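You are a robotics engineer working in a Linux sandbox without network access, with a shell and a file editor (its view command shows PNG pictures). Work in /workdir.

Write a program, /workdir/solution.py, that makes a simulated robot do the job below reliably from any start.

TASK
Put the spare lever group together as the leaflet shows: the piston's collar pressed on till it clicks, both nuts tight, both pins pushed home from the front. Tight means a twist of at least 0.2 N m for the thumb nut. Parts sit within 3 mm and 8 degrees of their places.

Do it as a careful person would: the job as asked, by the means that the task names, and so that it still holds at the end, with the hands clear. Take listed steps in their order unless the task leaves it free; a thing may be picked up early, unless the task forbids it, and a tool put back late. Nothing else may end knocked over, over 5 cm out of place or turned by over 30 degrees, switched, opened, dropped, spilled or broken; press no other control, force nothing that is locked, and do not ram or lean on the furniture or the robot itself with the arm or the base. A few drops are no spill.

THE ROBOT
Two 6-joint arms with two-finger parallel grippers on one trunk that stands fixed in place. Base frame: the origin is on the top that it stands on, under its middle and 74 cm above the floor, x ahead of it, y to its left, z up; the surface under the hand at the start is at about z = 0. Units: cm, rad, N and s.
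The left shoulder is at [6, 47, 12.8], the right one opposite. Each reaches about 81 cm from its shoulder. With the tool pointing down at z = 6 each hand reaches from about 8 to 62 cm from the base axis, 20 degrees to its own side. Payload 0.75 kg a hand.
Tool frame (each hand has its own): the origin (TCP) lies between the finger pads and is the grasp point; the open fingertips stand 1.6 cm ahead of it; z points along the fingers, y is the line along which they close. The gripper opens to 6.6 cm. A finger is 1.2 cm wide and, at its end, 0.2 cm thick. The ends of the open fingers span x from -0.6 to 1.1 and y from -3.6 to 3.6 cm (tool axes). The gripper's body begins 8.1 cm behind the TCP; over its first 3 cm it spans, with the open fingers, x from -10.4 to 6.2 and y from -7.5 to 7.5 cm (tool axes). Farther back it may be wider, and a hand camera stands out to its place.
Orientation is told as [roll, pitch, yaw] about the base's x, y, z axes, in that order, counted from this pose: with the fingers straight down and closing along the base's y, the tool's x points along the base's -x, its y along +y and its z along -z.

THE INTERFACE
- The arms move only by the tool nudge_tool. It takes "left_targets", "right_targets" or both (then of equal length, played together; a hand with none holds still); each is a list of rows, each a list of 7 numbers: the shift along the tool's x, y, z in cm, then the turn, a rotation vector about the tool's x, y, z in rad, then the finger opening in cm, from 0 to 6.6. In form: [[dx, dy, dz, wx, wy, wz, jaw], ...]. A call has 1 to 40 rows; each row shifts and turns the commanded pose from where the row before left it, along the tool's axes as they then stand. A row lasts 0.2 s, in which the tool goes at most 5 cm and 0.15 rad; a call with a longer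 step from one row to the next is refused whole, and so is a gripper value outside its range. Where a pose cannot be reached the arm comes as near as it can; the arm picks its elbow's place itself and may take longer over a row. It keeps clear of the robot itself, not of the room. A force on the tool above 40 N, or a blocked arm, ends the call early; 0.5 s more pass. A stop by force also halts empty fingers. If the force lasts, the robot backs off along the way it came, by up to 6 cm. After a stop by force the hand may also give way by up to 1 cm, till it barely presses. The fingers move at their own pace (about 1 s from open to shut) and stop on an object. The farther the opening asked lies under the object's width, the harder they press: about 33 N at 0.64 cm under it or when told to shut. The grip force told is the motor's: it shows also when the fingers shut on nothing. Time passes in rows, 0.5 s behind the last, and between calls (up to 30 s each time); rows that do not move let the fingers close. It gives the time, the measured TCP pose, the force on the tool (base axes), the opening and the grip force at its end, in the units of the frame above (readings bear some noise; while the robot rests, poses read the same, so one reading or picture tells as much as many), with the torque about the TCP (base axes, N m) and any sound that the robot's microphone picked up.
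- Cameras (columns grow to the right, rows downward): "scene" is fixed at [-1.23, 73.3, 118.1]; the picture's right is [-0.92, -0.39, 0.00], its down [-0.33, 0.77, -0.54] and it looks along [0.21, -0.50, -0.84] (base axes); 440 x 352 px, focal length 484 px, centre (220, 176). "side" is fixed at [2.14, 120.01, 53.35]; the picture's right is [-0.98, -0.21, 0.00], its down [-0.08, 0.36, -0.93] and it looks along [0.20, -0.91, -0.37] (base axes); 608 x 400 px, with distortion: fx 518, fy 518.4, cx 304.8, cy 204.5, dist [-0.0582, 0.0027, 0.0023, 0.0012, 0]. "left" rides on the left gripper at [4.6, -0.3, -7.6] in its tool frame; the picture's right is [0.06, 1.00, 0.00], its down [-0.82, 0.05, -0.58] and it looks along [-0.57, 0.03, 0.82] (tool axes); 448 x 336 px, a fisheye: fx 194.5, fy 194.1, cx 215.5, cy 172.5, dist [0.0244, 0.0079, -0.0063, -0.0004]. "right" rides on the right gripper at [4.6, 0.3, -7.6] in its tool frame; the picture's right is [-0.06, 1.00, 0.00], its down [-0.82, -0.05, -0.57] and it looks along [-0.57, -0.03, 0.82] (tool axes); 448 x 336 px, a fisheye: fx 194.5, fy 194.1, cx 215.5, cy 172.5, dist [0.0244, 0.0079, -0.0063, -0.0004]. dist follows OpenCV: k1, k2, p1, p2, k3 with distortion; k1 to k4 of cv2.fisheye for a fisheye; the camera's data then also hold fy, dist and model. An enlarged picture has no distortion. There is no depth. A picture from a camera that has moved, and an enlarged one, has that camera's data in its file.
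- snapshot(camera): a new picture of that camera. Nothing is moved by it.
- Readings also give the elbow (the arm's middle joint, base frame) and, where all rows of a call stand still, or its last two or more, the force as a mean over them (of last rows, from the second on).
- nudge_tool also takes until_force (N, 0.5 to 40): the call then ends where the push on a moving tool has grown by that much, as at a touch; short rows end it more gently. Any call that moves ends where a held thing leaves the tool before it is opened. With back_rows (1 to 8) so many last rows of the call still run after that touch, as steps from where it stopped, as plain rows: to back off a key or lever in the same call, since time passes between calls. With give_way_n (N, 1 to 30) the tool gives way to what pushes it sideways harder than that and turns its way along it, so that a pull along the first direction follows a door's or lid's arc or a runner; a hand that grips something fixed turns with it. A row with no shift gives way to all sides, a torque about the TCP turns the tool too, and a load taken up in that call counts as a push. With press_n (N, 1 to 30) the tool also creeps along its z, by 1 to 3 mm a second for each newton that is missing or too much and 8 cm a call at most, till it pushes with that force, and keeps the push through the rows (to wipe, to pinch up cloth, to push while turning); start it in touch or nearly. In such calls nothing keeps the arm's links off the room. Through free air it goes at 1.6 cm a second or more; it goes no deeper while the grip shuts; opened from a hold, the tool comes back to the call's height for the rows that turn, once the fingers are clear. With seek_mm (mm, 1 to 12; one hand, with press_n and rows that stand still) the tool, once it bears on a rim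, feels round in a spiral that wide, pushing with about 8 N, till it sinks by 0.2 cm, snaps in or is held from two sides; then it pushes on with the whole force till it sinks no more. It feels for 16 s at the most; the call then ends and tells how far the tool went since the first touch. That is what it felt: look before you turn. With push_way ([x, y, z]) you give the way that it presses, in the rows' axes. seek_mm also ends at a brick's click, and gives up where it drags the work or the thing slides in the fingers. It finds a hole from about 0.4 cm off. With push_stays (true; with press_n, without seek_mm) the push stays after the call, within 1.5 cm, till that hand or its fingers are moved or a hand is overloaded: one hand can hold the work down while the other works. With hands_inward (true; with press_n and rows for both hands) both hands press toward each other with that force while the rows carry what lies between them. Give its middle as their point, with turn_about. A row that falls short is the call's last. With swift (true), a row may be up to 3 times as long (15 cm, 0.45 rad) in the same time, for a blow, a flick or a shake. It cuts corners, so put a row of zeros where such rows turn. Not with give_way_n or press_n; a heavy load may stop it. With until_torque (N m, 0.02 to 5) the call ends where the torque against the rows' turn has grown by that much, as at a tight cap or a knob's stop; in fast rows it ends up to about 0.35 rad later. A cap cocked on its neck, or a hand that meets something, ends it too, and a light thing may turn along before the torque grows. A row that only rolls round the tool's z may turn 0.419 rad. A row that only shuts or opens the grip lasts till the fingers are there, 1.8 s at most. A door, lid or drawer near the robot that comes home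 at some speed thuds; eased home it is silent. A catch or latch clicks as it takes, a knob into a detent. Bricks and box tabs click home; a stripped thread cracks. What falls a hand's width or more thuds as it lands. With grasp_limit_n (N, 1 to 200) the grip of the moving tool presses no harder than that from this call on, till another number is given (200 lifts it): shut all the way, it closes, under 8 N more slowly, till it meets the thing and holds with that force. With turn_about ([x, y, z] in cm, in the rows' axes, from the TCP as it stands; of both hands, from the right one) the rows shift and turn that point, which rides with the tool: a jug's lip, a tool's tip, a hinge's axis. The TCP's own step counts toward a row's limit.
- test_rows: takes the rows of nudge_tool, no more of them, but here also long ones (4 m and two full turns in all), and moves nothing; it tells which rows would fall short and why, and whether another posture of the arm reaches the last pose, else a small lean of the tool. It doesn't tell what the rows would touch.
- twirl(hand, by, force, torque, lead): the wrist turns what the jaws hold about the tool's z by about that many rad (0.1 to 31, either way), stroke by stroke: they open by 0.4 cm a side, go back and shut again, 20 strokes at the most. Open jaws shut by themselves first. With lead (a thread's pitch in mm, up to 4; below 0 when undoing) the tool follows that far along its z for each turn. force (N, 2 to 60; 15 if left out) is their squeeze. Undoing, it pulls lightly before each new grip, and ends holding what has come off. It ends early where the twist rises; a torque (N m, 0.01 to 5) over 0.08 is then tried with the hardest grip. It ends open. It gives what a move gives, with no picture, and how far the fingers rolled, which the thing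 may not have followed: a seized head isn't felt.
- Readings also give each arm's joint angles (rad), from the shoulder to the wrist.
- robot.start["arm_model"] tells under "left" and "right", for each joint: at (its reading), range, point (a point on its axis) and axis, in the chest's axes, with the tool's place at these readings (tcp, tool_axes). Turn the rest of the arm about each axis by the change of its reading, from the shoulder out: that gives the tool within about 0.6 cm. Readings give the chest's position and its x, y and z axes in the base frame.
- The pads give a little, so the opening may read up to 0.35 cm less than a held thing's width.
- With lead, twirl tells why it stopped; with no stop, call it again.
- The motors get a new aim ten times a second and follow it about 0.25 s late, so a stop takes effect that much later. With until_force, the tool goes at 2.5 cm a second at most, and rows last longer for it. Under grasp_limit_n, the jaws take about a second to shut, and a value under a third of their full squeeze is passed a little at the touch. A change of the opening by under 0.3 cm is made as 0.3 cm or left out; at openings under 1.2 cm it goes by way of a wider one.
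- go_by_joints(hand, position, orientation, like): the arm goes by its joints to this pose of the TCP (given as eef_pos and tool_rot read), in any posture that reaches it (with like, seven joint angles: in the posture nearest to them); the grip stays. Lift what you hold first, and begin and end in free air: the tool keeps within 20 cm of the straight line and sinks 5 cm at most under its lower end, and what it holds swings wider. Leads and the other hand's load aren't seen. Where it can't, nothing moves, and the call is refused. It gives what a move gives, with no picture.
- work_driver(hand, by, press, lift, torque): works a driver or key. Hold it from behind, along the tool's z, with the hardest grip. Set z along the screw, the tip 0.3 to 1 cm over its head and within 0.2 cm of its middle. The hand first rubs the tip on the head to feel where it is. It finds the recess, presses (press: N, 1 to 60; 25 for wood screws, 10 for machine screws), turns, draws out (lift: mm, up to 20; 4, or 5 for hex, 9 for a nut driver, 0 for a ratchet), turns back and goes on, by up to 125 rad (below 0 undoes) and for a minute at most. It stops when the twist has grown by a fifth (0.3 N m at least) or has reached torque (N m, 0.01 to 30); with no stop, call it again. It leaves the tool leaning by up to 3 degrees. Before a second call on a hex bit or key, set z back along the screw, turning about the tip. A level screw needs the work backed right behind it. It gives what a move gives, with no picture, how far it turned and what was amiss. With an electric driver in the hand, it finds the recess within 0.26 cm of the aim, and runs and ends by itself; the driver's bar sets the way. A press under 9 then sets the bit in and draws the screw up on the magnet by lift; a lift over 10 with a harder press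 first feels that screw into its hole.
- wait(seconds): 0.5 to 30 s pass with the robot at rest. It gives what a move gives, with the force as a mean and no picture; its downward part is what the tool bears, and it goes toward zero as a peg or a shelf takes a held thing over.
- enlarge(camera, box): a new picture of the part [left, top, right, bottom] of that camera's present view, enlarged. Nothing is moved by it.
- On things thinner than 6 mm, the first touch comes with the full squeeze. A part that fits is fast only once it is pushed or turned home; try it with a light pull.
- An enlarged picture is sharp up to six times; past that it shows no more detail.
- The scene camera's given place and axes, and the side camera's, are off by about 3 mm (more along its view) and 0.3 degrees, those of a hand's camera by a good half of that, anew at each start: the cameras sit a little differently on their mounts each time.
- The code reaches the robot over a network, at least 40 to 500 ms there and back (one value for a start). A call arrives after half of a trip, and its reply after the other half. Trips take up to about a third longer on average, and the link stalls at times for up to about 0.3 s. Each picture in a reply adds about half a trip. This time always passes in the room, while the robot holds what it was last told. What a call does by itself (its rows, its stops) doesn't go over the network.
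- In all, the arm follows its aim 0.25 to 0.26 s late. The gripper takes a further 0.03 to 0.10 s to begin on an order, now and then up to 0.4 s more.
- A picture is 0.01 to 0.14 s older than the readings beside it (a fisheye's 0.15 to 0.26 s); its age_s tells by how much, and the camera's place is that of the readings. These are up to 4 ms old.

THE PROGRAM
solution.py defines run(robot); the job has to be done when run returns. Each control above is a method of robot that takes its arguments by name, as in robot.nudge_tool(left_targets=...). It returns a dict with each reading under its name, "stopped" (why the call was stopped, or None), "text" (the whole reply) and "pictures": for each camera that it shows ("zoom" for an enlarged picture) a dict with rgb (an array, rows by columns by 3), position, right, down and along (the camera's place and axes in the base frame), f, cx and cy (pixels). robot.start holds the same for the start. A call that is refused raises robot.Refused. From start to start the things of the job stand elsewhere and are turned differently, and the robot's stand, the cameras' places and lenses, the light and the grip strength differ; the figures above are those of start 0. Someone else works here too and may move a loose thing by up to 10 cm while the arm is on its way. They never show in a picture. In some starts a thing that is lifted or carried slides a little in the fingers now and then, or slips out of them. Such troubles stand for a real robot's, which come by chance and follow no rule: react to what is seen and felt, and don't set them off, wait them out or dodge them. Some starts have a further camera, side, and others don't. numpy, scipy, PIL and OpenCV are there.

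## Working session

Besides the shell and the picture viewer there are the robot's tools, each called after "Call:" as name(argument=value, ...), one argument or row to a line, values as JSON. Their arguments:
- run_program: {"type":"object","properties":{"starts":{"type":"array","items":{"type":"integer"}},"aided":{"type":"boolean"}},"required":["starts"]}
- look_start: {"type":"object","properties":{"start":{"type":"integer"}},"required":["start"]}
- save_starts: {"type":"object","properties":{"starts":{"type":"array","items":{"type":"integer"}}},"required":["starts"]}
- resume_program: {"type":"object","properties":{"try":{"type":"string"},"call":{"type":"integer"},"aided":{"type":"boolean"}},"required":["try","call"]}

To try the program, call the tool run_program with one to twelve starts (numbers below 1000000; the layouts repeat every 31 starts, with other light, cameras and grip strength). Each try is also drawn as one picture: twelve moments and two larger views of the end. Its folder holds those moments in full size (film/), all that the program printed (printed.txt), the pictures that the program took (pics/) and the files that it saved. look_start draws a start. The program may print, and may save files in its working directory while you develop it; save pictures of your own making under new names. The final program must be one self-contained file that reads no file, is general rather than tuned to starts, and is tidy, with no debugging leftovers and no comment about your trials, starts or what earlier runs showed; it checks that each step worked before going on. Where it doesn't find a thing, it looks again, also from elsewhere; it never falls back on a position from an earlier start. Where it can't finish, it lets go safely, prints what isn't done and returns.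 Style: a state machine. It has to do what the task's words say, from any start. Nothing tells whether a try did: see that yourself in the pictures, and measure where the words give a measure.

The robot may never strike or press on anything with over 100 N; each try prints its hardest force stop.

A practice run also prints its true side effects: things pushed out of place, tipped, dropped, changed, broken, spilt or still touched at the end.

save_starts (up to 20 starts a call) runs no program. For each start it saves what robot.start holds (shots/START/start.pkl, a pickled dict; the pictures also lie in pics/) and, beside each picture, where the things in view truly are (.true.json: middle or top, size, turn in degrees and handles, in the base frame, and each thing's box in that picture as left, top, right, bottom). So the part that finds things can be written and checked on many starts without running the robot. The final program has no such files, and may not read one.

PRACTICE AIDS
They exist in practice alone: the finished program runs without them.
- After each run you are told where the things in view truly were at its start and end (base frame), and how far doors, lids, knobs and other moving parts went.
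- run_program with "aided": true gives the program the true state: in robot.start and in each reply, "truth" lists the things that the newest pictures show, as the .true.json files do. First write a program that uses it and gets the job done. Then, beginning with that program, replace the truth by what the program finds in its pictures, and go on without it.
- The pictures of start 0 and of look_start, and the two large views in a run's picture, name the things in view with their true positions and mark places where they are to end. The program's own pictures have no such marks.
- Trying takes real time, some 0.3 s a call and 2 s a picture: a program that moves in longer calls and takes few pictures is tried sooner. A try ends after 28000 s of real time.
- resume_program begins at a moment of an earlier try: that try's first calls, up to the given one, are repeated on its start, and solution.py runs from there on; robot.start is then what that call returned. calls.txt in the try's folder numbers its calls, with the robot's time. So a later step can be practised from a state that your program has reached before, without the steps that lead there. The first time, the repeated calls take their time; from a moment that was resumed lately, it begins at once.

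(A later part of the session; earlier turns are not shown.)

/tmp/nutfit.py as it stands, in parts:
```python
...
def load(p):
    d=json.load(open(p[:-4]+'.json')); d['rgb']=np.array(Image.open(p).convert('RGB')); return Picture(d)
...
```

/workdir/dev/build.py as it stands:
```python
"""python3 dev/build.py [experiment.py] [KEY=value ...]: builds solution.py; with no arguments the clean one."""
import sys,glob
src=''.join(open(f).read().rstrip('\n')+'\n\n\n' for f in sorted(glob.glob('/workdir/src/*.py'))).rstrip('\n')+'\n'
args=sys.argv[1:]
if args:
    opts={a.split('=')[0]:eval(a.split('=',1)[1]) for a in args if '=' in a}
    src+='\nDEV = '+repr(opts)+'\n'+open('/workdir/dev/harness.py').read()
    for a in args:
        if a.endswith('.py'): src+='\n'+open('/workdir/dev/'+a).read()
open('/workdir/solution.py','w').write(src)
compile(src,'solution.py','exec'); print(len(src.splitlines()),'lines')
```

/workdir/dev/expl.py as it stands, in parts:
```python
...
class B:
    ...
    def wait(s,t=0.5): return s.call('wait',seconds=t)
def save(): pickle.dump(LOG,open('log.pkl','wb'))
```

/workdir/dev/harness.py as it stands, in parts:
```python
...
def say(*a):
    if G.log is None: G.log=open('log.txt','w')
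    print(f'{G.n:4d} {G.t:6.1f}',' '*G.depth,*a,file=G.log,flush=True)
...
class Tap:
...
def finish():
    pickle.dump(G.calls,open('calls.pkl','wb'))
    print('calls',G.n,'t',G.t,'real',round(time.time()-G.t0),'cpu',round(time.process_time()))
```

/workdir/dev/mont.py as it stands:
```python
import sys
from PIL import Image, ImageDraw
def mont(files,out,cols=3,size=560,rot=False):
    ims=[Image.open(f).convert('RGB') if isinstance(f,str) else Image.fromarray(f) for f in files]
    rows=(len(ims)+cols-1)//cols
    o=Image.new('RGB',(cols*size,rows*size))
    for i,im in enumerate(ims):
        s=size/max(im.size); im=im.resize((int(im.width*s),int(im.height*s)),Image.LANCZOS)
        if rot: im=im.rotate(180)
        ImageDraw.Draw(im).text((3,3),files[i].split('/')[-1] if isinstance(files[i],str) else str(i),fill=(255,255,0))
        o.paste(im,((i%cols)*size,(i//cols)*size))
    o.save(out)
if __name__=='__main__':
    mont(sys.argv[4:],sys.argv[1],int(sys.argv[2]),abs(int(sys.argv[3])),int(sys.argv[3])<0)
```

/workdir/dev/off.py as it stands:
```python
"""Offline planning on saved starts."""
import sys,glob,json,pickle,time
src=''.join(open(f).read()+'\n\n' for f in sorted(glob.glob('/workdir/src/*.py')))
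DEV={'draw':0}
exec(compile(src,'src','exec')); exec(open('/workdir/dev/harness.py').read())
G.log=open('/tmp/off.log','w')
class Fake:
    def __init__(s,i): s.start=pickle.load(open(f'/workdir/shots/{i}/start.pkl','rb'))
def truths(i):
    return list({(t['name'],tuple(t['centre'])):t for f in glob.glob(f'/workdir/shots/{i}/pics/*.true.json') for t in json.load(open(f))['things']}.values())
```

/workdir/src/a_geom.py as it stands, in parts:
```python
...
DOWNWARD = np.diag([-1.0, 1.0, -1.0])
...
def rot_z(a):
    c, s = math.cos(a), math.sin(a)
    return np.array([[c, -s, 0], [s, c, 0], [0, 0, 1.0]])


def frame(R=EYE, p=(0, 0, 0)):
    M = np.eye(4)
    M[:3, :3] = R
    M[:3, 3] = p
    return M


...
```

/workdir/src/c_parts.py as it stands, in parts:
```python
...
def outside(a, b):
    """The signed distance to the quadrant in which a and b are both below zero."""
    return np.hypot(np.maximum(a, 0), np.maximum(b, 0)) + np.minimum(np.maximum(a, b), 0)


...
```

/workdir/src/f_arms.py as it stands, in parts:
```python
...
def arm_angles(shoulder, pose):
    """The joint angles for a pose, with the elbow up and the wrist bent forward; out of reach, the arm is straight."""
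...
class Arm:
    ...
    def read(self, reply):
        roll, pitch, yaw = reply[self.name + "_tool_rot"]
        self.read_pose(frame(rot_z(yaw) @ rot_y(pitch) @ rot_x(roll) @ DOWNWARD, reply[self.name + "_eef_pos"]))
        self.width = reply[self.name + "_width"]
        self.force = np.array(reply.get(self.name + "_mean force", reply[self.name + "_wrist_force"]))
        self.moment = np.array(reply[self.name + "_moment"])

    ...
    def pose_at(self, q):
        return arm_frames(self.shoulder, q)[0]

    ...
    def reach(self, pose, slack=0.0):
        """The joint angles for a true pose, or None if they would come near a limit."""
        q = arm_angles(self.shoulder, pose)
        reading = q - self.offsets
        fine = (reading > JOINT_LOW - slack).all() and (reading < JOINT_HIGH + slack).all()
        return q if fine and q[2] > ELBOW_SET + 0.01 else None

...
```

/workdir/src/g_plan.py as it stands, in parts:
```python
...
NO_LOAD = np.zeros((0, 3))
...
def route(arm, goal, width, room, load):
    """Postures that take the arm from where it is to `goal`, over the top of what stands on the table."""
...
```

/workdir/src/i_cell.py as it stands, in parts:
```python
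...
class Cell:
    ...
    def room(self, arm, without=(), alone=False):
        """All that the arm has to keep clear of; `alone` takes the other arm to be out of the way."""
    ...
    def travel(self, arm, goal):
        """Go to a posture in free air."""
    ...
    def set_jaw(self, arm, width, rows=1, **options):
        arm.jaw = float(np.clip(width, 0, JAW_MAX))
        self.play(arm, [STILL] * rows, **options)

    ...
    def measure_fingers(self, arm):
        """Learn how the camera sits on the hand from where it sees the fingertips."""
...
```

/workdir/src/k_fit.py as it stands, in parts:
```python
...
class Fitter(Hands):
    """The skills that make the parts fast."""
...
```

View /tmp/m.png

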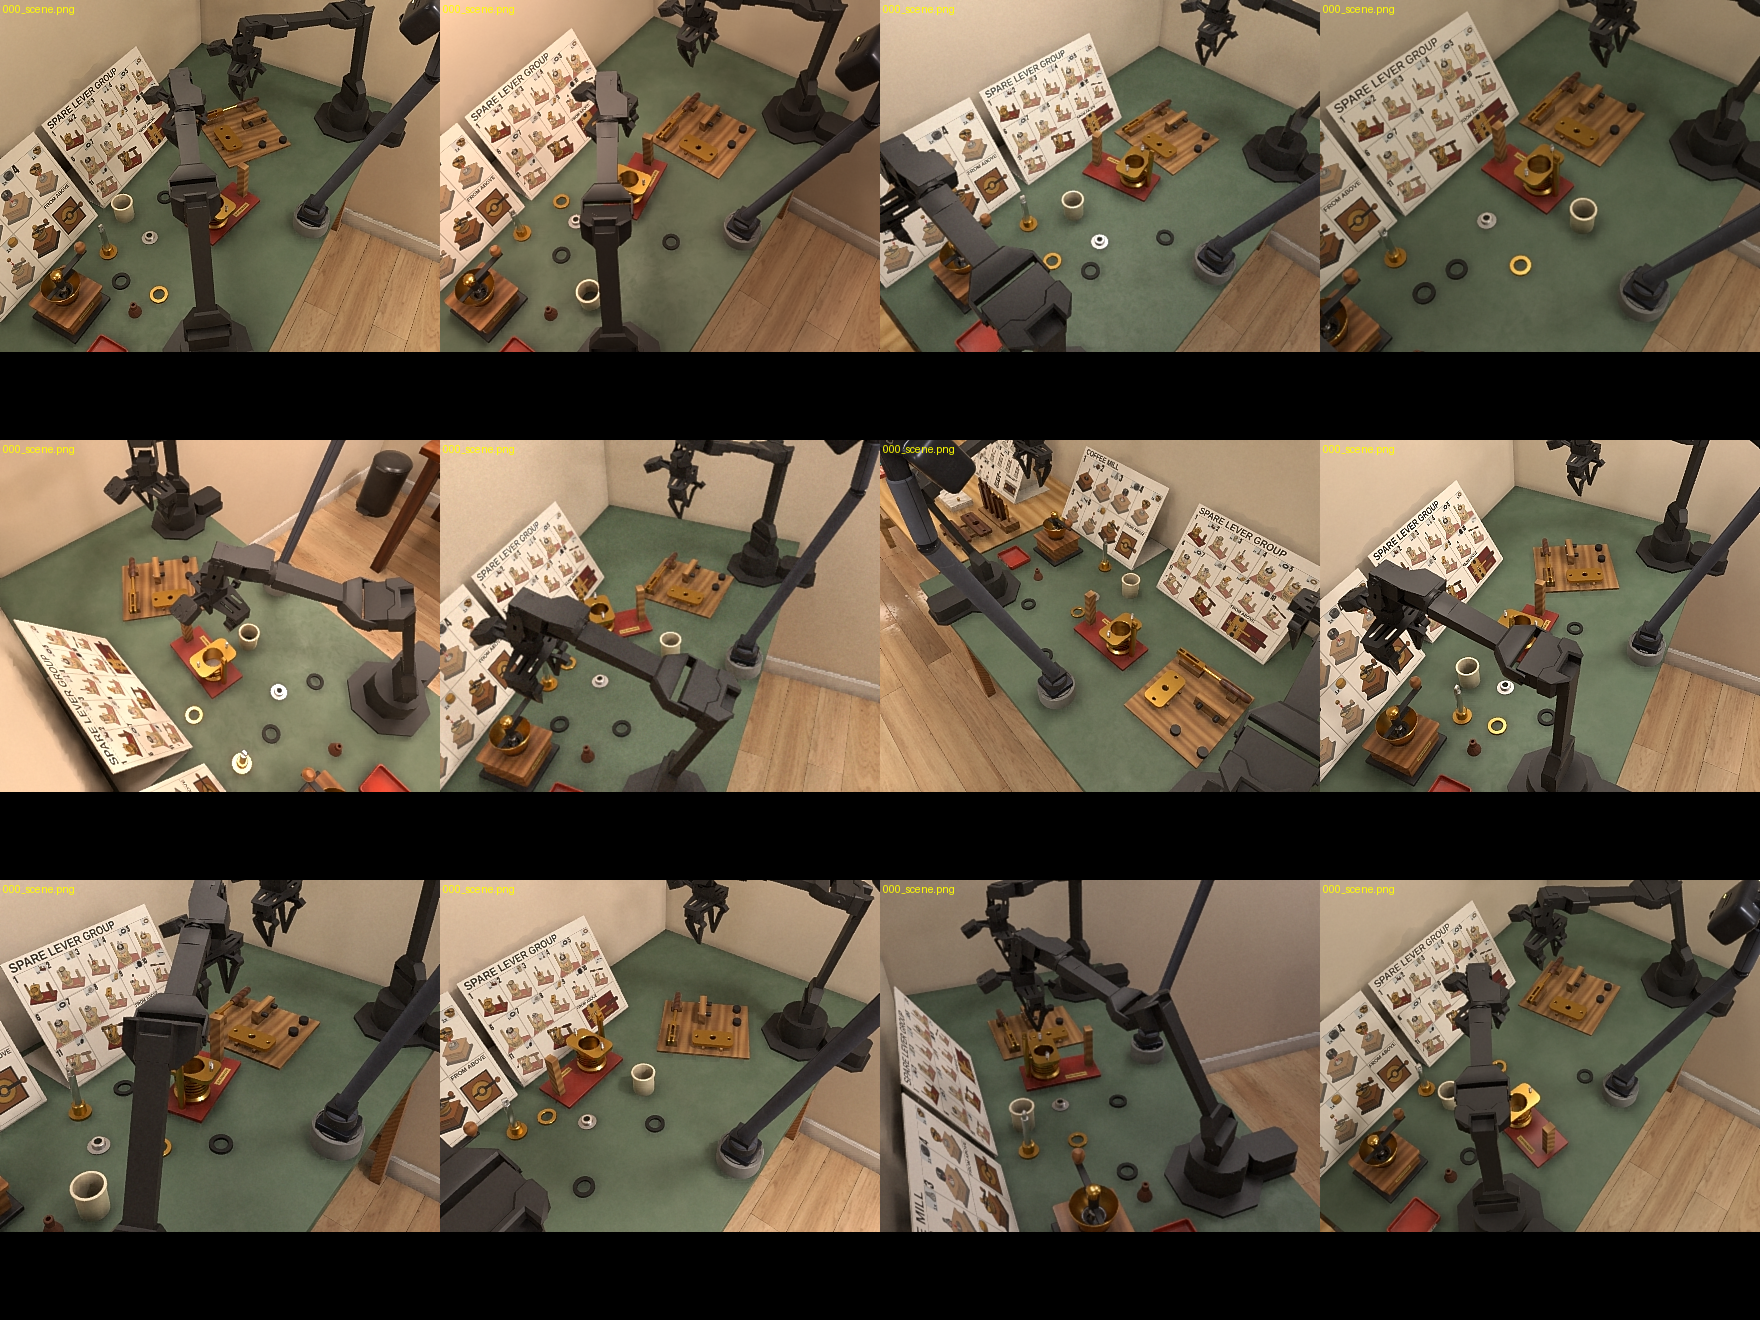

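```bash
cd /workdir; cat > dev/x6.py <<'E'
class Slab:
    def distance(s,p): return outside(p[:,2]-19,14-p[:,0])
def station(arm,az,r,z):
    az=math.radians(az)*(-1 if arm.name=='left' else 1)
    return arm_angles(arm.shoulder,frame(rot_z(az)@DOWNWARD,(*(arm.shoulder[:2]+r*np.array([math.cos(az),math.sin(az)])),z)))
def run(robot):
    tap=Tap(robot); out=[]
    try:
        cell=Fitter(tap); cell.clutter=Slab()
        for arm in cell.arms:
            for w in (1.2,3,6.6):
                cell.set_jaw(arm,w,rows=4); cell.measure_fingers(arm)
        def shot(name):
            d=tap.snapshot(camera=name)['pictures'][name]
            out.append((name,{k:v for k,v in d.items()},[a.reading.copy() for a in cell.arms]))
        for arm in cell.arms: cell.travel(arm,station(arm,0,20,30))
        shot('scene')
        for arm in cell.arms:
            for az,r in ((0,20),(5,38),(30,44),(48,46),(40,26),(75,28)):
                q=station(arm,az,r,30); say(arm.name,az,r,q,arm.reach(arm.pose_at(q)) is not None)
                cell.travel(arm,q); tap.wait(seconds=0.5); shot(arm.name)
                if az in (30,75): shot('scene')
            cell.travel(arm,station(arm,0,20,30))
        pickle.dump((out,[a.camera.pose for a in cell.arms],cell.belief.cov),open('views.pkl','wb'))
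    except Exception:
        say(traceback.format_exc()); print(traceback.format_exc()[-400:])
    finish()
E
python3 dev/build.py x6.py; python3 - <<'E'
exec(open('/workdir/dev/off.py').read()); exec(open('/workdir/dev/x6.py').read())
c=Fitter(Fake(3)); c.clutter=Slab()
for arm in c.arms:
    for az,r in ((0,20),(5,38),(30,44),(48,46),(40,26),(75,28)):
        q=station(arm,az,r,30); print(arm.name,az,r,q,arm.reach(arm.pose_at(q)) is not None,arm.pose_at(q)[:3,3], route(arm,q,6.6,c.room(arm),NO_LOAD) is not None)
E
```

```text
1955 lines
left 0 20 [ 0.   -0.49  1.8   0.    1.84  0.  ] True [26. 47. 30.] True
left 5 38 [-0.09  0.11  1.2   0.    1.84  0.  ] True [43.86 43.69 30.  ] True
left 30 44 [-0.52  0.36  0.83  0.    1.95  0.  ] True [44.11 25.   30.  ] True
left 48 46 [-0.84  0.48  0.63  0.    2.03  0.  ] True [36.78 12.82 30.  ] True
left 40 26 [-0.7  -0.3   1.65  0.    1.8  -0.  ] True [25.92 30.29 30.  ] True
left 75 28 [-1.31 -0.24  1.59  0.    1.79 -0.  ] True [13.25 19.95 30.  ] True
right 0 20 [ 0.   -0.49  1.8   0.    1.84  0.  ] True [ 26. -47.  30.] True
right 5 38 [ 0.09  0.11  1.2   0.    1.84 -0.  ] True [ 43.86 -43.69  30.  ] True
right 30 44 [ 0.52  0.36  0.83  0.    1.95 -0.  ] True [ 44.11 -25.    30.  ] True
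right 48 46 [ 0.84  0.48  0.63  0.    2.03 -0.  ] True [ 36.78 -12.82  30.  ] True
right 40 26 [ 0.7  -0.3   1.65  0.    1.8   0.  ] True [ 25.92 -30.29  30.  ] True
right 75 28 [ 1.31 -0.24  1.59  0.    1.79  0.  ] True [ 13.25 -19.95  30.  ] True
```

Call:
run_program(
  starts=[3,11,13,16,22,25,27,8],
)

```text
start 3: the program ran to its end; ended at 88 s after 57 calls; force stops 0; side effects: none; picture: runs/039_start3/film.png
truly, at the start (base frame, cm): spare group head middle [36.1, -8.2, 7.9], turned -179.0 degrees; cylinder liner middle [37.7, 19.5, 3.2], turned 19.0 degrees; piston middle [47.3, 18.3, 6.4], turned -106.0 degrees; piston seal middle [18.4, 26.0, 0.4], turned -177.0 degrees; piston seal middle [25.3, 3.7, 0.4], turned -72.0 degrees; spacer ring middle [45.9, 10.0, 0.4], turned -158.0 degrees; cylinder cover middle [27.8, -27.5, 2.3], turned -93.0 degrees; hand lever middle [39.0, -34.7, 3.9], turned -93.0 degrees; cross pin middle [30.2, -37.1, 3.4], turned -93.0 degrees; cross pin middle [30.0, -42.1, 3.4], turned -93.0 degrees; piston collar middle [38.9, 2.8, 0.8], turned -80.0 degrees; thumb nut middle [20.4, -36.2, 1.6], turned -93.0 degrees; thumb nut middle [19.3, -43.9, 1.6], turned -27.0 degrees; crank nut middle [41.6, 43.4, 16.3], turned -90.0 degrees; mill hopper middle [41.6, 43.4, 11.5], turned -90.0 degrees; mill crank middle [41.6, 39.2, 16.3], turned -90.0 degrees
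truly, at the end (base frame, cm): spare group head middle [36.1, -8.2, 7.9], turned -179.0 degrees; cylinder liner middle [37.7, 19.5, 3.2], turned 19.0 degrees; piston middle [47.3, 18.3, 6.4], turned -106.0 degrees; piston seal middle [18.4, 26.0, 0.4], turned -177.0 degrees; piston seal middle [25.3, 3.7, 0.4], turned -72.0 degrees; spacer ring middle [45.9, 10.0, 0.4], turned -158.0 degrees; cylinder cover middle [27.8, -27.5, 2.3], turned -93.0 degrees; hand lever middle [39.0, -34.7, 3.9], turned -93.0 degrees; cross pin middle [30.2, -37.1, 3.4], turned -93.0 degrees; cross pin middle [30.0, -42.1, 3.4], turned -93.0 degrees; piston collar middle [38.9, 2.8, 0.8], turned -80.0 degrees; thumb nut middle [20.4, -36.2, 1.6], turned -93.0 degrees; thumb nut middle [19.3, -43.9, 1.6], turned -27.0 degrees; crank nut middle [41.6, 43.4, 16.3], turned -90.0 degrees; mill crank middle [41.6, 39.2, 16.3], turned -90.0 degrees; mill hopper middle [41.6, 43.4, 11.5], turned -90.0 degrees
calls 57 t 87.7 real 36 cpu 2

start 11: the program ran to its end; ended at 100 s after 57 calls; force stops 0; side effects: none; picture: runs/039_start11/film.png
truly, at the start (base frame, cm): spare group head middle [36.6, 6.1, 7.9], turned -93.0 degrees; cylinder liner middle [23.1, 9.8, 3.2], turned 133.0 degrees; piston middle [47.5, 33.5, 6.4], turned -79.0 degrees; piston seal middle [17.4, 31.2, 0.4], turned -158.0 degrees; piston seal middle [37.0, 33.2, 0.4], turned 134.0 degrees; spacer ring middle [49.0, 16.5, 0.4], turned 136.0 degrees; cylinder cover middle [31.5, -17.6, 2.3], turned -121.0 degrees; hand lever middle [37.9, -29.2, 3.9], turned -121.0 degrees; cross pin middle [29.1, -27.2, 3.4], turned -121.0 degrees; cross pin middle [26.5, -31.5, 3.4], turned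 -121.0 degrees; piston collar middle [27.3, 26.7, 0.8], turned -60.0 degrees; thumb nut middle [20.9, -21.7, 1.6], turned -121.0 degrees; thumb nut middle [17.2, -28.3, 1.6], turned -85.0 degrees; parts board middle [30.3, -24.5, 2.4], turned -121.0 degrees; lever group leaflet middle [64.1, 1.7, 13.3], turned -89.0 degrees; mill crank middle [41.6, 49.2, 16.3], turned -90.0 degrees
truly, at the end (base frame, cm): spare group head middle [36.6, 6.1, 7.9], turned -93.0 degrees; cylinder liner middle [23.1, 9.8, 3.2], turned 133.0 degrees; piston middle [47.5, 33.5, 6.4], turned -79.0 degrees; piston seal middle [17.4, 31.2, 0.4], turned -158.0 degrees; piston seal middle [37.0, 33.2, 0.4], turned 134.0 degrees; spacer ring middle [49.0, 16.5, 0.4], turned 136.0 degrees; cylinder cover middle [31.5, -17.6, 2.3], turned -121.0 degrees; hand lever middle [37.9, -29.2, 3.9], turned -121.0 degrees; cross pin middle [29.1, -27.2, 3.4], turned -121.0 degrees; cross pin middle [26.5, -31.5, 3.4], turned -121.0 degrees; piston collar middle [27.3, 26.7, 0.8], turned -60.0 degrees; thumb nut middle [20.9, -21.7, 1.6], turned -121.0 degrees; thumb nut middle [17.2, -28.3, 1.6], turned -85.0 degrees; mill crank middle [41.6, 49.2, 16.3], turned -90.0 degrees; crank nut middle [41.6, 53.4, 16.3], turned -90.0 degrees; mill hopper middle [41.6, 53.4, 11.5], turned -90.0 degrees
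calls 57 t 99.6 real 39 cpu 2

start 13: the program ran to its end; ended at 87 s after 57 calls; force stops 0; side effects: none; picture: runs/039_start13/film.png
truly, at the start (base frame, cm): spare group head middle [40.4, -1.2, 7.9], turned -140.0 degrees; cylinder liner middle [20.6, 3.1, 3.2], turned -56.0 degrees; piston middle [47.5, 25.6, 6.4], turned -84.0 degrees; piston seal middle [38.3, 35.8, 0.4], turned -99.0 degrees; piston seal middle [23.2, 31.4, 0.4], turned 175.0 degrees; spacer ring middle [46.4, 17.0, 0.4], turned 76.0 degrees; cylinder cover middle [24.3, -21.4, 2.3], turned -95.0 degrees; hand lever middle [35.2, -28.9, 3.9], turned -95.0 degrees; cross pin middle [26.4, -31.1, 3.4], turned -95.0 degrees; cross pin middle [26.0, -36.0, 3.4], turned -95.0 degrees; piston collar middle [35.0, 19.5, 0.8], turned 141.0 degrees; thumb nut middle [16.6, -29.8, 1.6], turned -95.0 degrees; thumb nut middle [16.1, -35.8, 1.6], turned -95.0 degrees; crank nut middle [41.6, 48.4, 16.3], turned -90.0 degrees; mill crank middle [41.6, 44.2, 16.3], turned -90.0 degrees; mill hopper middle [41.6, 48.4, 11.5], turned -90.0 degrees
truly, at the end (base frame, cm): spare group head middle [40.4, -1.2, 7.9], turned -140.0 degrees; cylinder liner middle [20.6, 3.1, 3.2], turned -56.0 degrees; piston middle [47.5, 25.6, 6.4], turned -84.0 degrees; piston seal middle [38.3, 35.8, 0.4], turned -99.0 degrees; piston seal middle [23.2, 31.4, 0.4], turned 175.0 degrees; spacer ring middle [46.4, 17.0, 0.4], turned 76.0 degrees; cylinder cover middle [24.3, -21.4, 2.3], turned -95.0 degrees; hand lever middle [35.2, -28.9, 3.9], turned -95.0 degrees; cross pin middle [26.4, -31.1, 3.4], turned -95.0 degrees; cross pin middle [26.0, -36.0, 3.4], turned -95.0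 degrees; piston collar middle [35.0, 19.5, 0.8], turned 141.0 degrees; thumb nut middle [16.6, -29.8, 1.6], turned -95.0 degrees; thumb nut middle [16.1, -35.8, 1.6], turned -95.0 degrees; crank nut middle [41.6, 48.4, 16.3], turned -90.0 degrees; mill crank middle [41.6, 44.2, 16.3], turned -90.0 degrees; mill hopper middle [41.6, 48.4, 11.5], turned -90.0 degrees
calls 57 t 87.2 real 35 cpu 2

start 16: the program ran to its end; ended at 86 s after 57 calls; force stops 0; side effects: none; picture: runs/039_start16/film.png
truly, at the start (base frame, cm): spare group head middle [35.6, 6.4, 7.9], turned -90.0 degrees; cylinder liner middle [36.7, 22.9, 3.2], turned 1.0 degrees; piston middle [34.5, 36.6, 6.4], turned -33.0 degrees; piston seal middle [23.4, 14.6, 0.4], turned 15.0 degrees; piston seal middle [47.1, -5.9, 0.4], turned -91.0 degrees; spacer ring middle [20.8, 31.1, 0.4], turned -153.0 degrees; cylinder cover middle [32.2, -17.2, 2.3], turned -88.0 degrees; hand lever middle [43.9, -23.4, 3.9], turned -88.0 degrees; cross pin middle [35.4, -26.6, 3.4], turned -88.0 degrees; cross pin middle [35.6, -31.6, 3.4], turned -88.0 degrees; piston collar middle [49.3, 21.4, 0.8], turned -111.0 degrees; thumb nut middle [25.5, -26.5, 1.6], turned -88.0 degrees; thumb nut middle [25.7, -32.5, 1.6], turned -88.0 degrees; parts board middle [34.9, -23.7, 2.4], turned -88.0 degrees; lever group leaflet middle [64.7, 3.1, 13.3], turned -89.0 degrees
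truly, at the end (base frame, cm): spare group head middle [35.6, 6.4, 7.9], turned -90.0 degrees; cylinder liner middle [36.7, 22.9, 3.2], turned 1.0 degrees; piston middle [34.5, 36.6, 6.4], turned -33.0 degrees; piston seal middle [23.4, 14.6, 0.4], turned 15.0 degrees; piston seal middle [47.1, -5.9, 0.4], turned -91.0 degrees; spacer ring middle [20.8, 31.1, 0.4], turned -153.0 degrees; cylinder cover middle [32.2, -17.2, 2.3], turned -88.0 degrees; hand lever middle [43.9, -23.4, 3.9], turned -88.0 degrees; cross pin middle [35.4, -26.6, 3.4], turned -88.0 degrees; cross pin middle [35.6, -31.6, 3.4], turned -88.0 degrees; piston collar middle [49.3, 21.4, 0.8], turned -111.0 degrees; thumb nut middle [25.5, -26.5, 1.6], turned -88.0 degrees; thumb nut middle [25.7, -32.5, 1.6], turned -88.0 degrees; mill crank middle [41.6, 49.2, 16.3], turned -90.0 degrees; crank nut middle [41.6, 53.4, 16.3], turned -90.0 degrees; mill hopper middle [41.6, 53.4, 11.5], turned -90.0 degrees
calls 57 t 85.6 real 35 cpu 2

start 22: the program ran to its end; ended at 85 s after 57 calls; force stops 0; side effects: none; picture: runs/039_start22/film.png
truly, at the start (base frame, cm): spare group head middle [31.3, 3.5, 7.9], turned -77.0 degrees; cylinder liner middle [25.8, 39.2, 3.2], turned 75.0 degrees; piston middle [45.8, 25.6, 6.4], turned 4.0 degrees; piston seal middle [17.2, 14.6, 0.4], turned -129.0 degrees; piston seal middle [44.2, 14.6, 0.4], turned 74.0 degrees; spacer ring middle [26.0, 22.6, 0.4], turned 24.0 degrees; cylinder cover middle [31.1, -16.1, 2.3], turned -86.0 degrees; hand lever middle [43.1, -21.9, 3.9], turned -86.0 degrees; cross pin middle [34.7, -25.4, 3.4], turned -86.0 degrees; cross pin middle [35.1, -30.4, 3.4], turned -86.0 degrees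; piston collar middle [35.9, 29.3, 0.8], turned -67.0 degrees; thumb nut middle [24.8, -25.6, 1.6], turned -86.0 degrees; thumb nut middle [25.2, -31.6, 1.6], turned -86.0 degrees; parts board middle [34.1, -22.4, 2.4], turned -86.0 degrees; lever group leaflet middle [62.5, 1.2, 13.3], turned -89.0 degrees
truly, at the end (base frame, cm): spare group head middle [31.3, 3.5, 7.9], turned -77.0 degrees; cylinder liner middle [25.8, 39.2, 3.2], turned 75.0 degrees; piston middle [45.8, 25.6, 6.4], turned 4.0 degrees; piston seal middle [17.2, 14.6, 0.4], turned -129.0 degrees; piston seal middle [44.2, 14.6, 0.4], turned 74.0 degrees; spacer ring middle [26.0, 22.6, 0.4], turned 24.0 degrees; cylinder cover middle [31.1, -16.1, 2.3], turned -86.0 degrees; hand lever middle [43.1, -21.9, 3.9], turned -86.0 degrees; cross pin middle [34.7, -25.4, 3.4], turned -86.0 degrees; cross pin middle [35.1, -30.4, 3.4], turned -86.0 degrees; piston collar middle [35.9, 29.3, 0.8], turned -67.0 degrees; thumb nut middle [24.8, -25.6, 1.6], turned -86.0 degrees; thumb nut middle [25.2, -31.6, 1.6], turned -86.0 degrees; mill crank middle [41.6, 49.2, 16.3], turned -90.0 degrees; crank nut middle [41.6, 53.4, 16.3], turned -90.0 degrees; mill hopper middle [41.6, 53.4, 11.5], turned -90.0 degrees
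calls 57 t 84.9 real 35 cpu 2

start 25: the program ran to its end; ended at 76 s after 57 calls; force stops 0; side effects: none; picture: runs/039_start25/film.png
truly, at the start (base frame, cm): spare group head middle [46.1, 2.4, 7.9], turned 91.0 degrees; cylinder liner middle [30.1, -3.8, 3.2], turned 19.0 degrees; piston middle [45.8, 25.0, 6.4], turned -109.0 degrees; piston seal middle [23.2, 25.9, 0.4], turned 177.0 degrees; piston seal middle [20.9, 3.6, 0.4], turned 124.0 degrees; spacer ring middle [43.3, 17.8, 0.4], turned 10.0 degrees; cylinder cover middle [24.6, -28.6, 2.3], turned -60.0 degrees; hand lever middle [37.8, -28.6, 3.9], turned -60.0 degrees; cross pin middle [31.8, -35.4, 3.4], turned -60.0 degrees; cross pin middle [34.3, -39.7, 3.4], turned -60.0 degrees; piston collar middle [34.4, 13.0, 0.8], turned 103.0 degrees; thumb nut middle [23.0, -39.9, 1.6], turned -60.0 degrees; thumb nut middle [26.0, -45.1, 1.6], turned -60.0 degrees; crank nut middle [41.6, 43.4, 16.3], turned -90.0 degrees; mill crank middle [41.6, 39.2, 16.3], turned -90.0 degrees; mill hopper middle [41.6, 43.4, 11.5], turned -90.0 degrees
truly, at the end (base frame, cm): spare group head middle [46.1, 2.4, 7.9], turned 91.0 degrees; cylinder liner middle [30.1, -3.8, 3.2], turned 19.0 degrees; piston middle [45.8, 25.0, 6.4], turned -109.0 degrees; piston seal middle [23.2, 25.9, 0.4], turned 177.0 degrees; piston seal middle [20.9, 3.6, 0.4], turned 124.0 degrees; spacer ring middle [43.3, 17.8, 0.4], turned 10.0 degrees; cylinder cover middle [24.6, -28.6, 2.3], turned -60.0 degrees; hand lever middle [37.8, -28.6, 3.9], turned -60.0 degrees; cross pin middle [31.8, -35.4, 3.4], turned -60.0 degrees; cross pin middle [34.3, -39.7, 3.4], turned -60.0 degrees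; piston collar middle [34.4, 13.0, 0.8], turned 103.0 degrees; thumb nut middle [23.0, -39.9, 1.6], turned -60.0 degrees; thumb nut middle [26.0, -45.1, 1.6], turned -60.0 degrees; crank nut middle [41.6, 43.4, 16.3], turned -90.0 degrees; mill crank middle [41.6, 39.2, 16.3], turned -90.0 degrees; mill hopper middle [41.6, 43.4, 11.5], turned -90.0 degrees
calls 57 t 75.7 real 33 cpu 2

start 27: the program ran to its end; ended at 84 s after 57 calls; force stops 0; side effects: none; picture: runs/039_start27/film.png
truly, at the start (base frame, cm): spare group head middle [27.1, -0.5, 7.9], turned 177.0 degrees; cylinder liner middle [41.5, 16.3, 3.2], turned 63.0 degrees; piston middle [42.5, 25.5, 6.4], turned -111.0 degrees; piston seal middle [23.5, 39.1, 0.4], turned -142.0 degrees; piston seal middle [16.3, 16.6, 0.4], turned -166.0 degrees; spacer ring middle [30.7, 26.1, 0.4], turned 108.0 degrees; cylinder cover middle [25.3, -17.4, 2.3], turned -88.0 degrees; hand lever middle [37.0, -23.6, 3.9], turned -88.0 degrees; cross pin middle [28.4, -26.8, 3.4], turned -88.0 degrees; cross pin middle [28.6, -31.8, 3.4], turned -88.0 degrees; piston collar middle [30.9, 12.6, 0.8], turned 46.0 degrees; thumb nut middle [19.6, -25.1, 1.6], turned 177.0 degrees; thumb nut middle [20.0, -34.3, 1.6], turned -102.0 degrees; parts board middle [28.0, -23.8, 2.4], turned -88.0 degrees; lever group leaflet middle [59.2, 3.4, 13.3], turned -90.0 degrees; mill crank middle [36.6, 49.2, 16.3], turned -90.0 degrees
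truly, at the end (base frame, cm): spare group head middle [27.1, -0.5, 7.9], turned 177.0 degrees; cylinder liner middle [41.5, 16.3, 3.2], turned 63.0 degrees; piston middle [42.5, 25.5, 6.4], turned -111.0 degrees; piston seal middle [23.5, 39.1, 0.4], turned -142.0 degrees; piston seal middle [16.3, 16.6, 0.4], turned -166.0 degrees; spacer ring middle [30.7, 26.1, 0.4], turned 108.0 degrees; cylinder cover middle [25.3, -17.4, 2.3], turned -88.0 degrees; hand lever middle [37.0, -23.6, 3.9], turned -88.0 degrees; cross pin middle [28.4, -26.8, 3.4], turned -88.0 degrees; cross pin middle [28.6, -31.8, 3.4], turned -88.0 degrees; piston collar middle [30.9, 12.6, 0.8], turned 46.0 degrees; thumb nut middle [19.6, -25.1, 1.6], turned 177.0 degrees; thumb nut middle [20.0, -34.3, 1.6], turned -102.0 degrees; mill crank middle [36.6, 49.2, 16.3], turned -90.0 degrees; crank nut middle [36.6, 53.4, 16.3], turned -90.0 degrees; mill hopper middle [36.6, 53.4, 11.5], turned -90.0 degrees
calls 57 t 84.3 real 35 cpu 2

start 8: the program ran to its end; ended at 84 s after 57 calls; force stops 0; side effects: none; picture: runs/039_start8/film.png
truly, at the start (base frame, cm): spare group head middle [31.2, -7.7, 7.9], turned -160.0 degrees; cylinder liner middle [23.8, 7.9, 3.2], turned -17.0 degrees; piston middle [44.5, 10.3, 6.4], turned 38.0 degrees; piston seal middle [27.3, 19.5, 0.4], turned -98.0 degrees; piston seal middle [23.2, 28.7, 0.4], turned -137.0 degrees; spacer ring middle [45.8, 28.9, 0.4], turned 135.0 degrees; cylinder cover middle [31.4, -28.0, 2.3], turned -94.0 degrees; hand lever middle [42.4, -35.3, 3.9], turned -94.0 degrees; cross pin middle [33.7, -37.6, 3.4], turned -94.0 degrees; cross pin middle [33.3, -42.6, 3.4], turned -94.0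 degrees; piston collar middle [32.5, 12.3, 0.8], turned -111.0 degrees; thumb nut middle [23.8, -36.5, 1.6], turned -94.0 degrees; thumb nut middle [23.4, -42.5, 1.6], turned -94.0 degrees; crank nut middle [41.6, 43.4, 16.3], turned -90.0 degrees; mill hopper middle [41.6, 43.4, 11.5], turned -90.0 degrees; mill crank middle [41.6, 39.2, 16.3], turned -90.0 degrees
truly, at the end (base frame, cm): spare group head middle [31.2, -7.7, 7.9], turned -160.0 degrees; cylinder liner middle [23.8, 7.9, 3.2], turned -17.0 degrees; piston middle [44.5, 10.3, 6.4], turned 38.0 degrees; piston seal middle [27.3, 19.5, 0.4], turned -98.0 degrees; piston seal middle [23.2, 28.7, 0.4], turned -137.0 degrees; spacer ring middle [45.8, 28.9, 0.4], turned 135.0 degrees; cylinder cover middle [31.4, -28.0, 2.3], turned -94.0 degrees; hand lever middle [42.4, -35.3, 3.9], turned -94.0 degrees; cross pin middle [33.7, -37.6, 3.4], turned -94.0 degrees; cross pin middle [33.3, -42.6, 3.4], turned -94.0 degrees; piston collar middle [32.5, 12.3, 0.8], turned -111.0 degrees; thumb nut middle [23.8, -36.5, 1.6], turned -94.0 degrees; thumb nut middle [23.4, -42.5, 1.6], turned -94.0 degrees; crank nut middle [41.6, 43.4, 16.3], turned -90.0 degrees; mill crank middle [41.6, 39.2, 16.3], turned -90.0 degrees; mill hopper middle [41.6, 43.4, 11.5], turned -90.0 degrees
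calls 57 t 84.0 real 35 cpu 2
```

```bash
cd /workdir; cat > dev/s1.py <<'E'
import pickle,sys
sys.path.insert(0,'/workdir/dev')
from mont import mont
out,_,_=pickle.load(open(f'/workdir/runs/039_start{sys.argv[1]}/views.pkl','rb'))
mont([d['rgb'] for n,d,_ in out if n!='scene'][:9]+[d['rgb'] for n,d,_ in out if n=='scene'][:3],'/tmp/m.png',4,448)
from PIL import Image
im=Image.open('/tmp/m.png'); W=im.width
o=Image.new('RGB',(W,3*352))
for r in range(3): o.paste(im.crop((0,r*448,W,r*448+352)),(0,r*352))
o.save('/tmp/m.png')
E
python3 dev/s1.py 25
```

```text
(no output)
```

View /tmp/m.png

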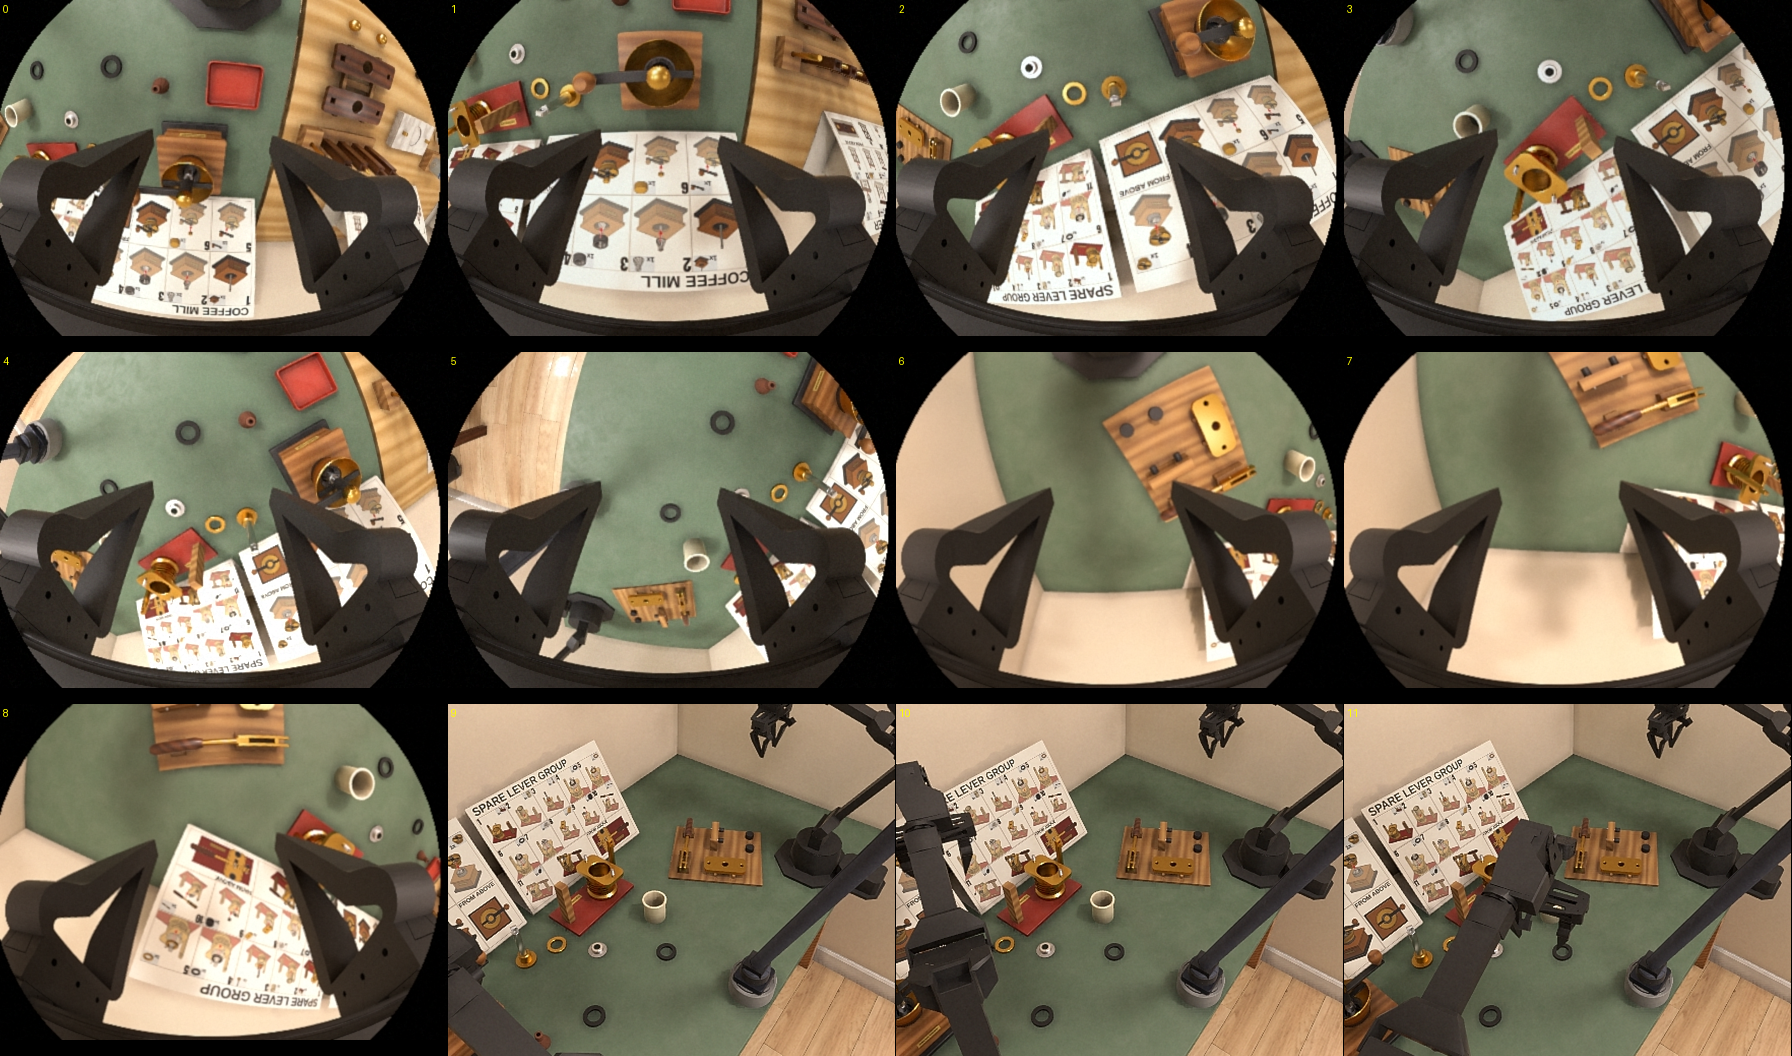

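```bash
cd /workdir; cat > dev/s2.py <<'E'
import pickle,sys,numpy as np,cv2
sys.path.insert(0,'/workdir/dev')
from mont import mont
def table_pixels(rgb):
    r,g,b=np.log(cv2.GaussianBlur(rgb.astype(np.float32),(0,0),0.6)+3).transpose(2,0,1)
    green=(g-r>0.08)&(g-b>0.12)&(g>3.5)
    ur,ub,ug=(np.median(v[green]) for v in (g-r,g-b,g))
    print(f'{ur:.2f} {ub:.2f} {np.exp(ug):.0f} {green.mean():.2f}',end=' | ')
    return (g-r>0.45*ur)&(g-b>0.45*ub)&(g-b<ub+0.35)&(g>ug-1.1), np.exp(r)<0.95*np.exp(ug)
ims=[]
for s in (3,11,13,16,22,25,27,8):
    out,_,_=pickle.load(open(f'/workdir/runs/039_start{s}/views.pkl','rb'))
    for k in (0,3,9):
        rgb=out[k][1]['rgb']; t,d=table_pixels(rgb); im=rgb.copy(); im[t]=(0,160,255); ims.append(im[:336,:440])
    print()
im=np.vstack([np.hstack(ims[i:i+6]) for i in range(0,24,6)])
cv2.imwrite('/tmp/m.png',cv2.resize(im[:,:,::-1],None,fx=.75,fy=.75,interpolation=cv2.INTER_AREA))
E
python3 dev/s2.py
```

```text
0.09 0.22 121 0.19 | 0.08 0.26 149 0.00 | 0.10 0.25 98 0.20 | 
nan nan nan 0.00 | 0.08 0.37 44 0.00 | nan nan nan 0.00 | 
0.09 0.26 116 0.04 | 0.09 0.26 128 0.05 | 0.10 0.29 127 0.21 | 
nan nan nan 0.00 | nan nan nan 0.00 | 0.08 0.31 59 0.00 | 
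0.09 0.24 103 0.13 | 0.09 0.22 92 0.16 | 0.09 0.26 99 0.10 | 
0.08 0.26 110 0.02 | 0.09 0.21 123 0.11 | 0.10 0.34 38 0.00 | 
0.09 0.20 94 0.13 | 0.09 0.21 94 0.08 | 0.15 0.20 112 0.25 | 
0.09 0.23 117 0.18 | nan nan nan 0.00 | 0.08 0.30 129 0.00 | 
numpy/_core/fromnumeric.py:3860: RuntimeWarning: Mean of empty slice.
  return _methods._mean(a, axis=axis, dtype=dtype,
numpy/_core/_methods.py:144: RuntimeWarning: invalid value encountered in divide
  ret = ret.dtype.type(ret / rcount)
```

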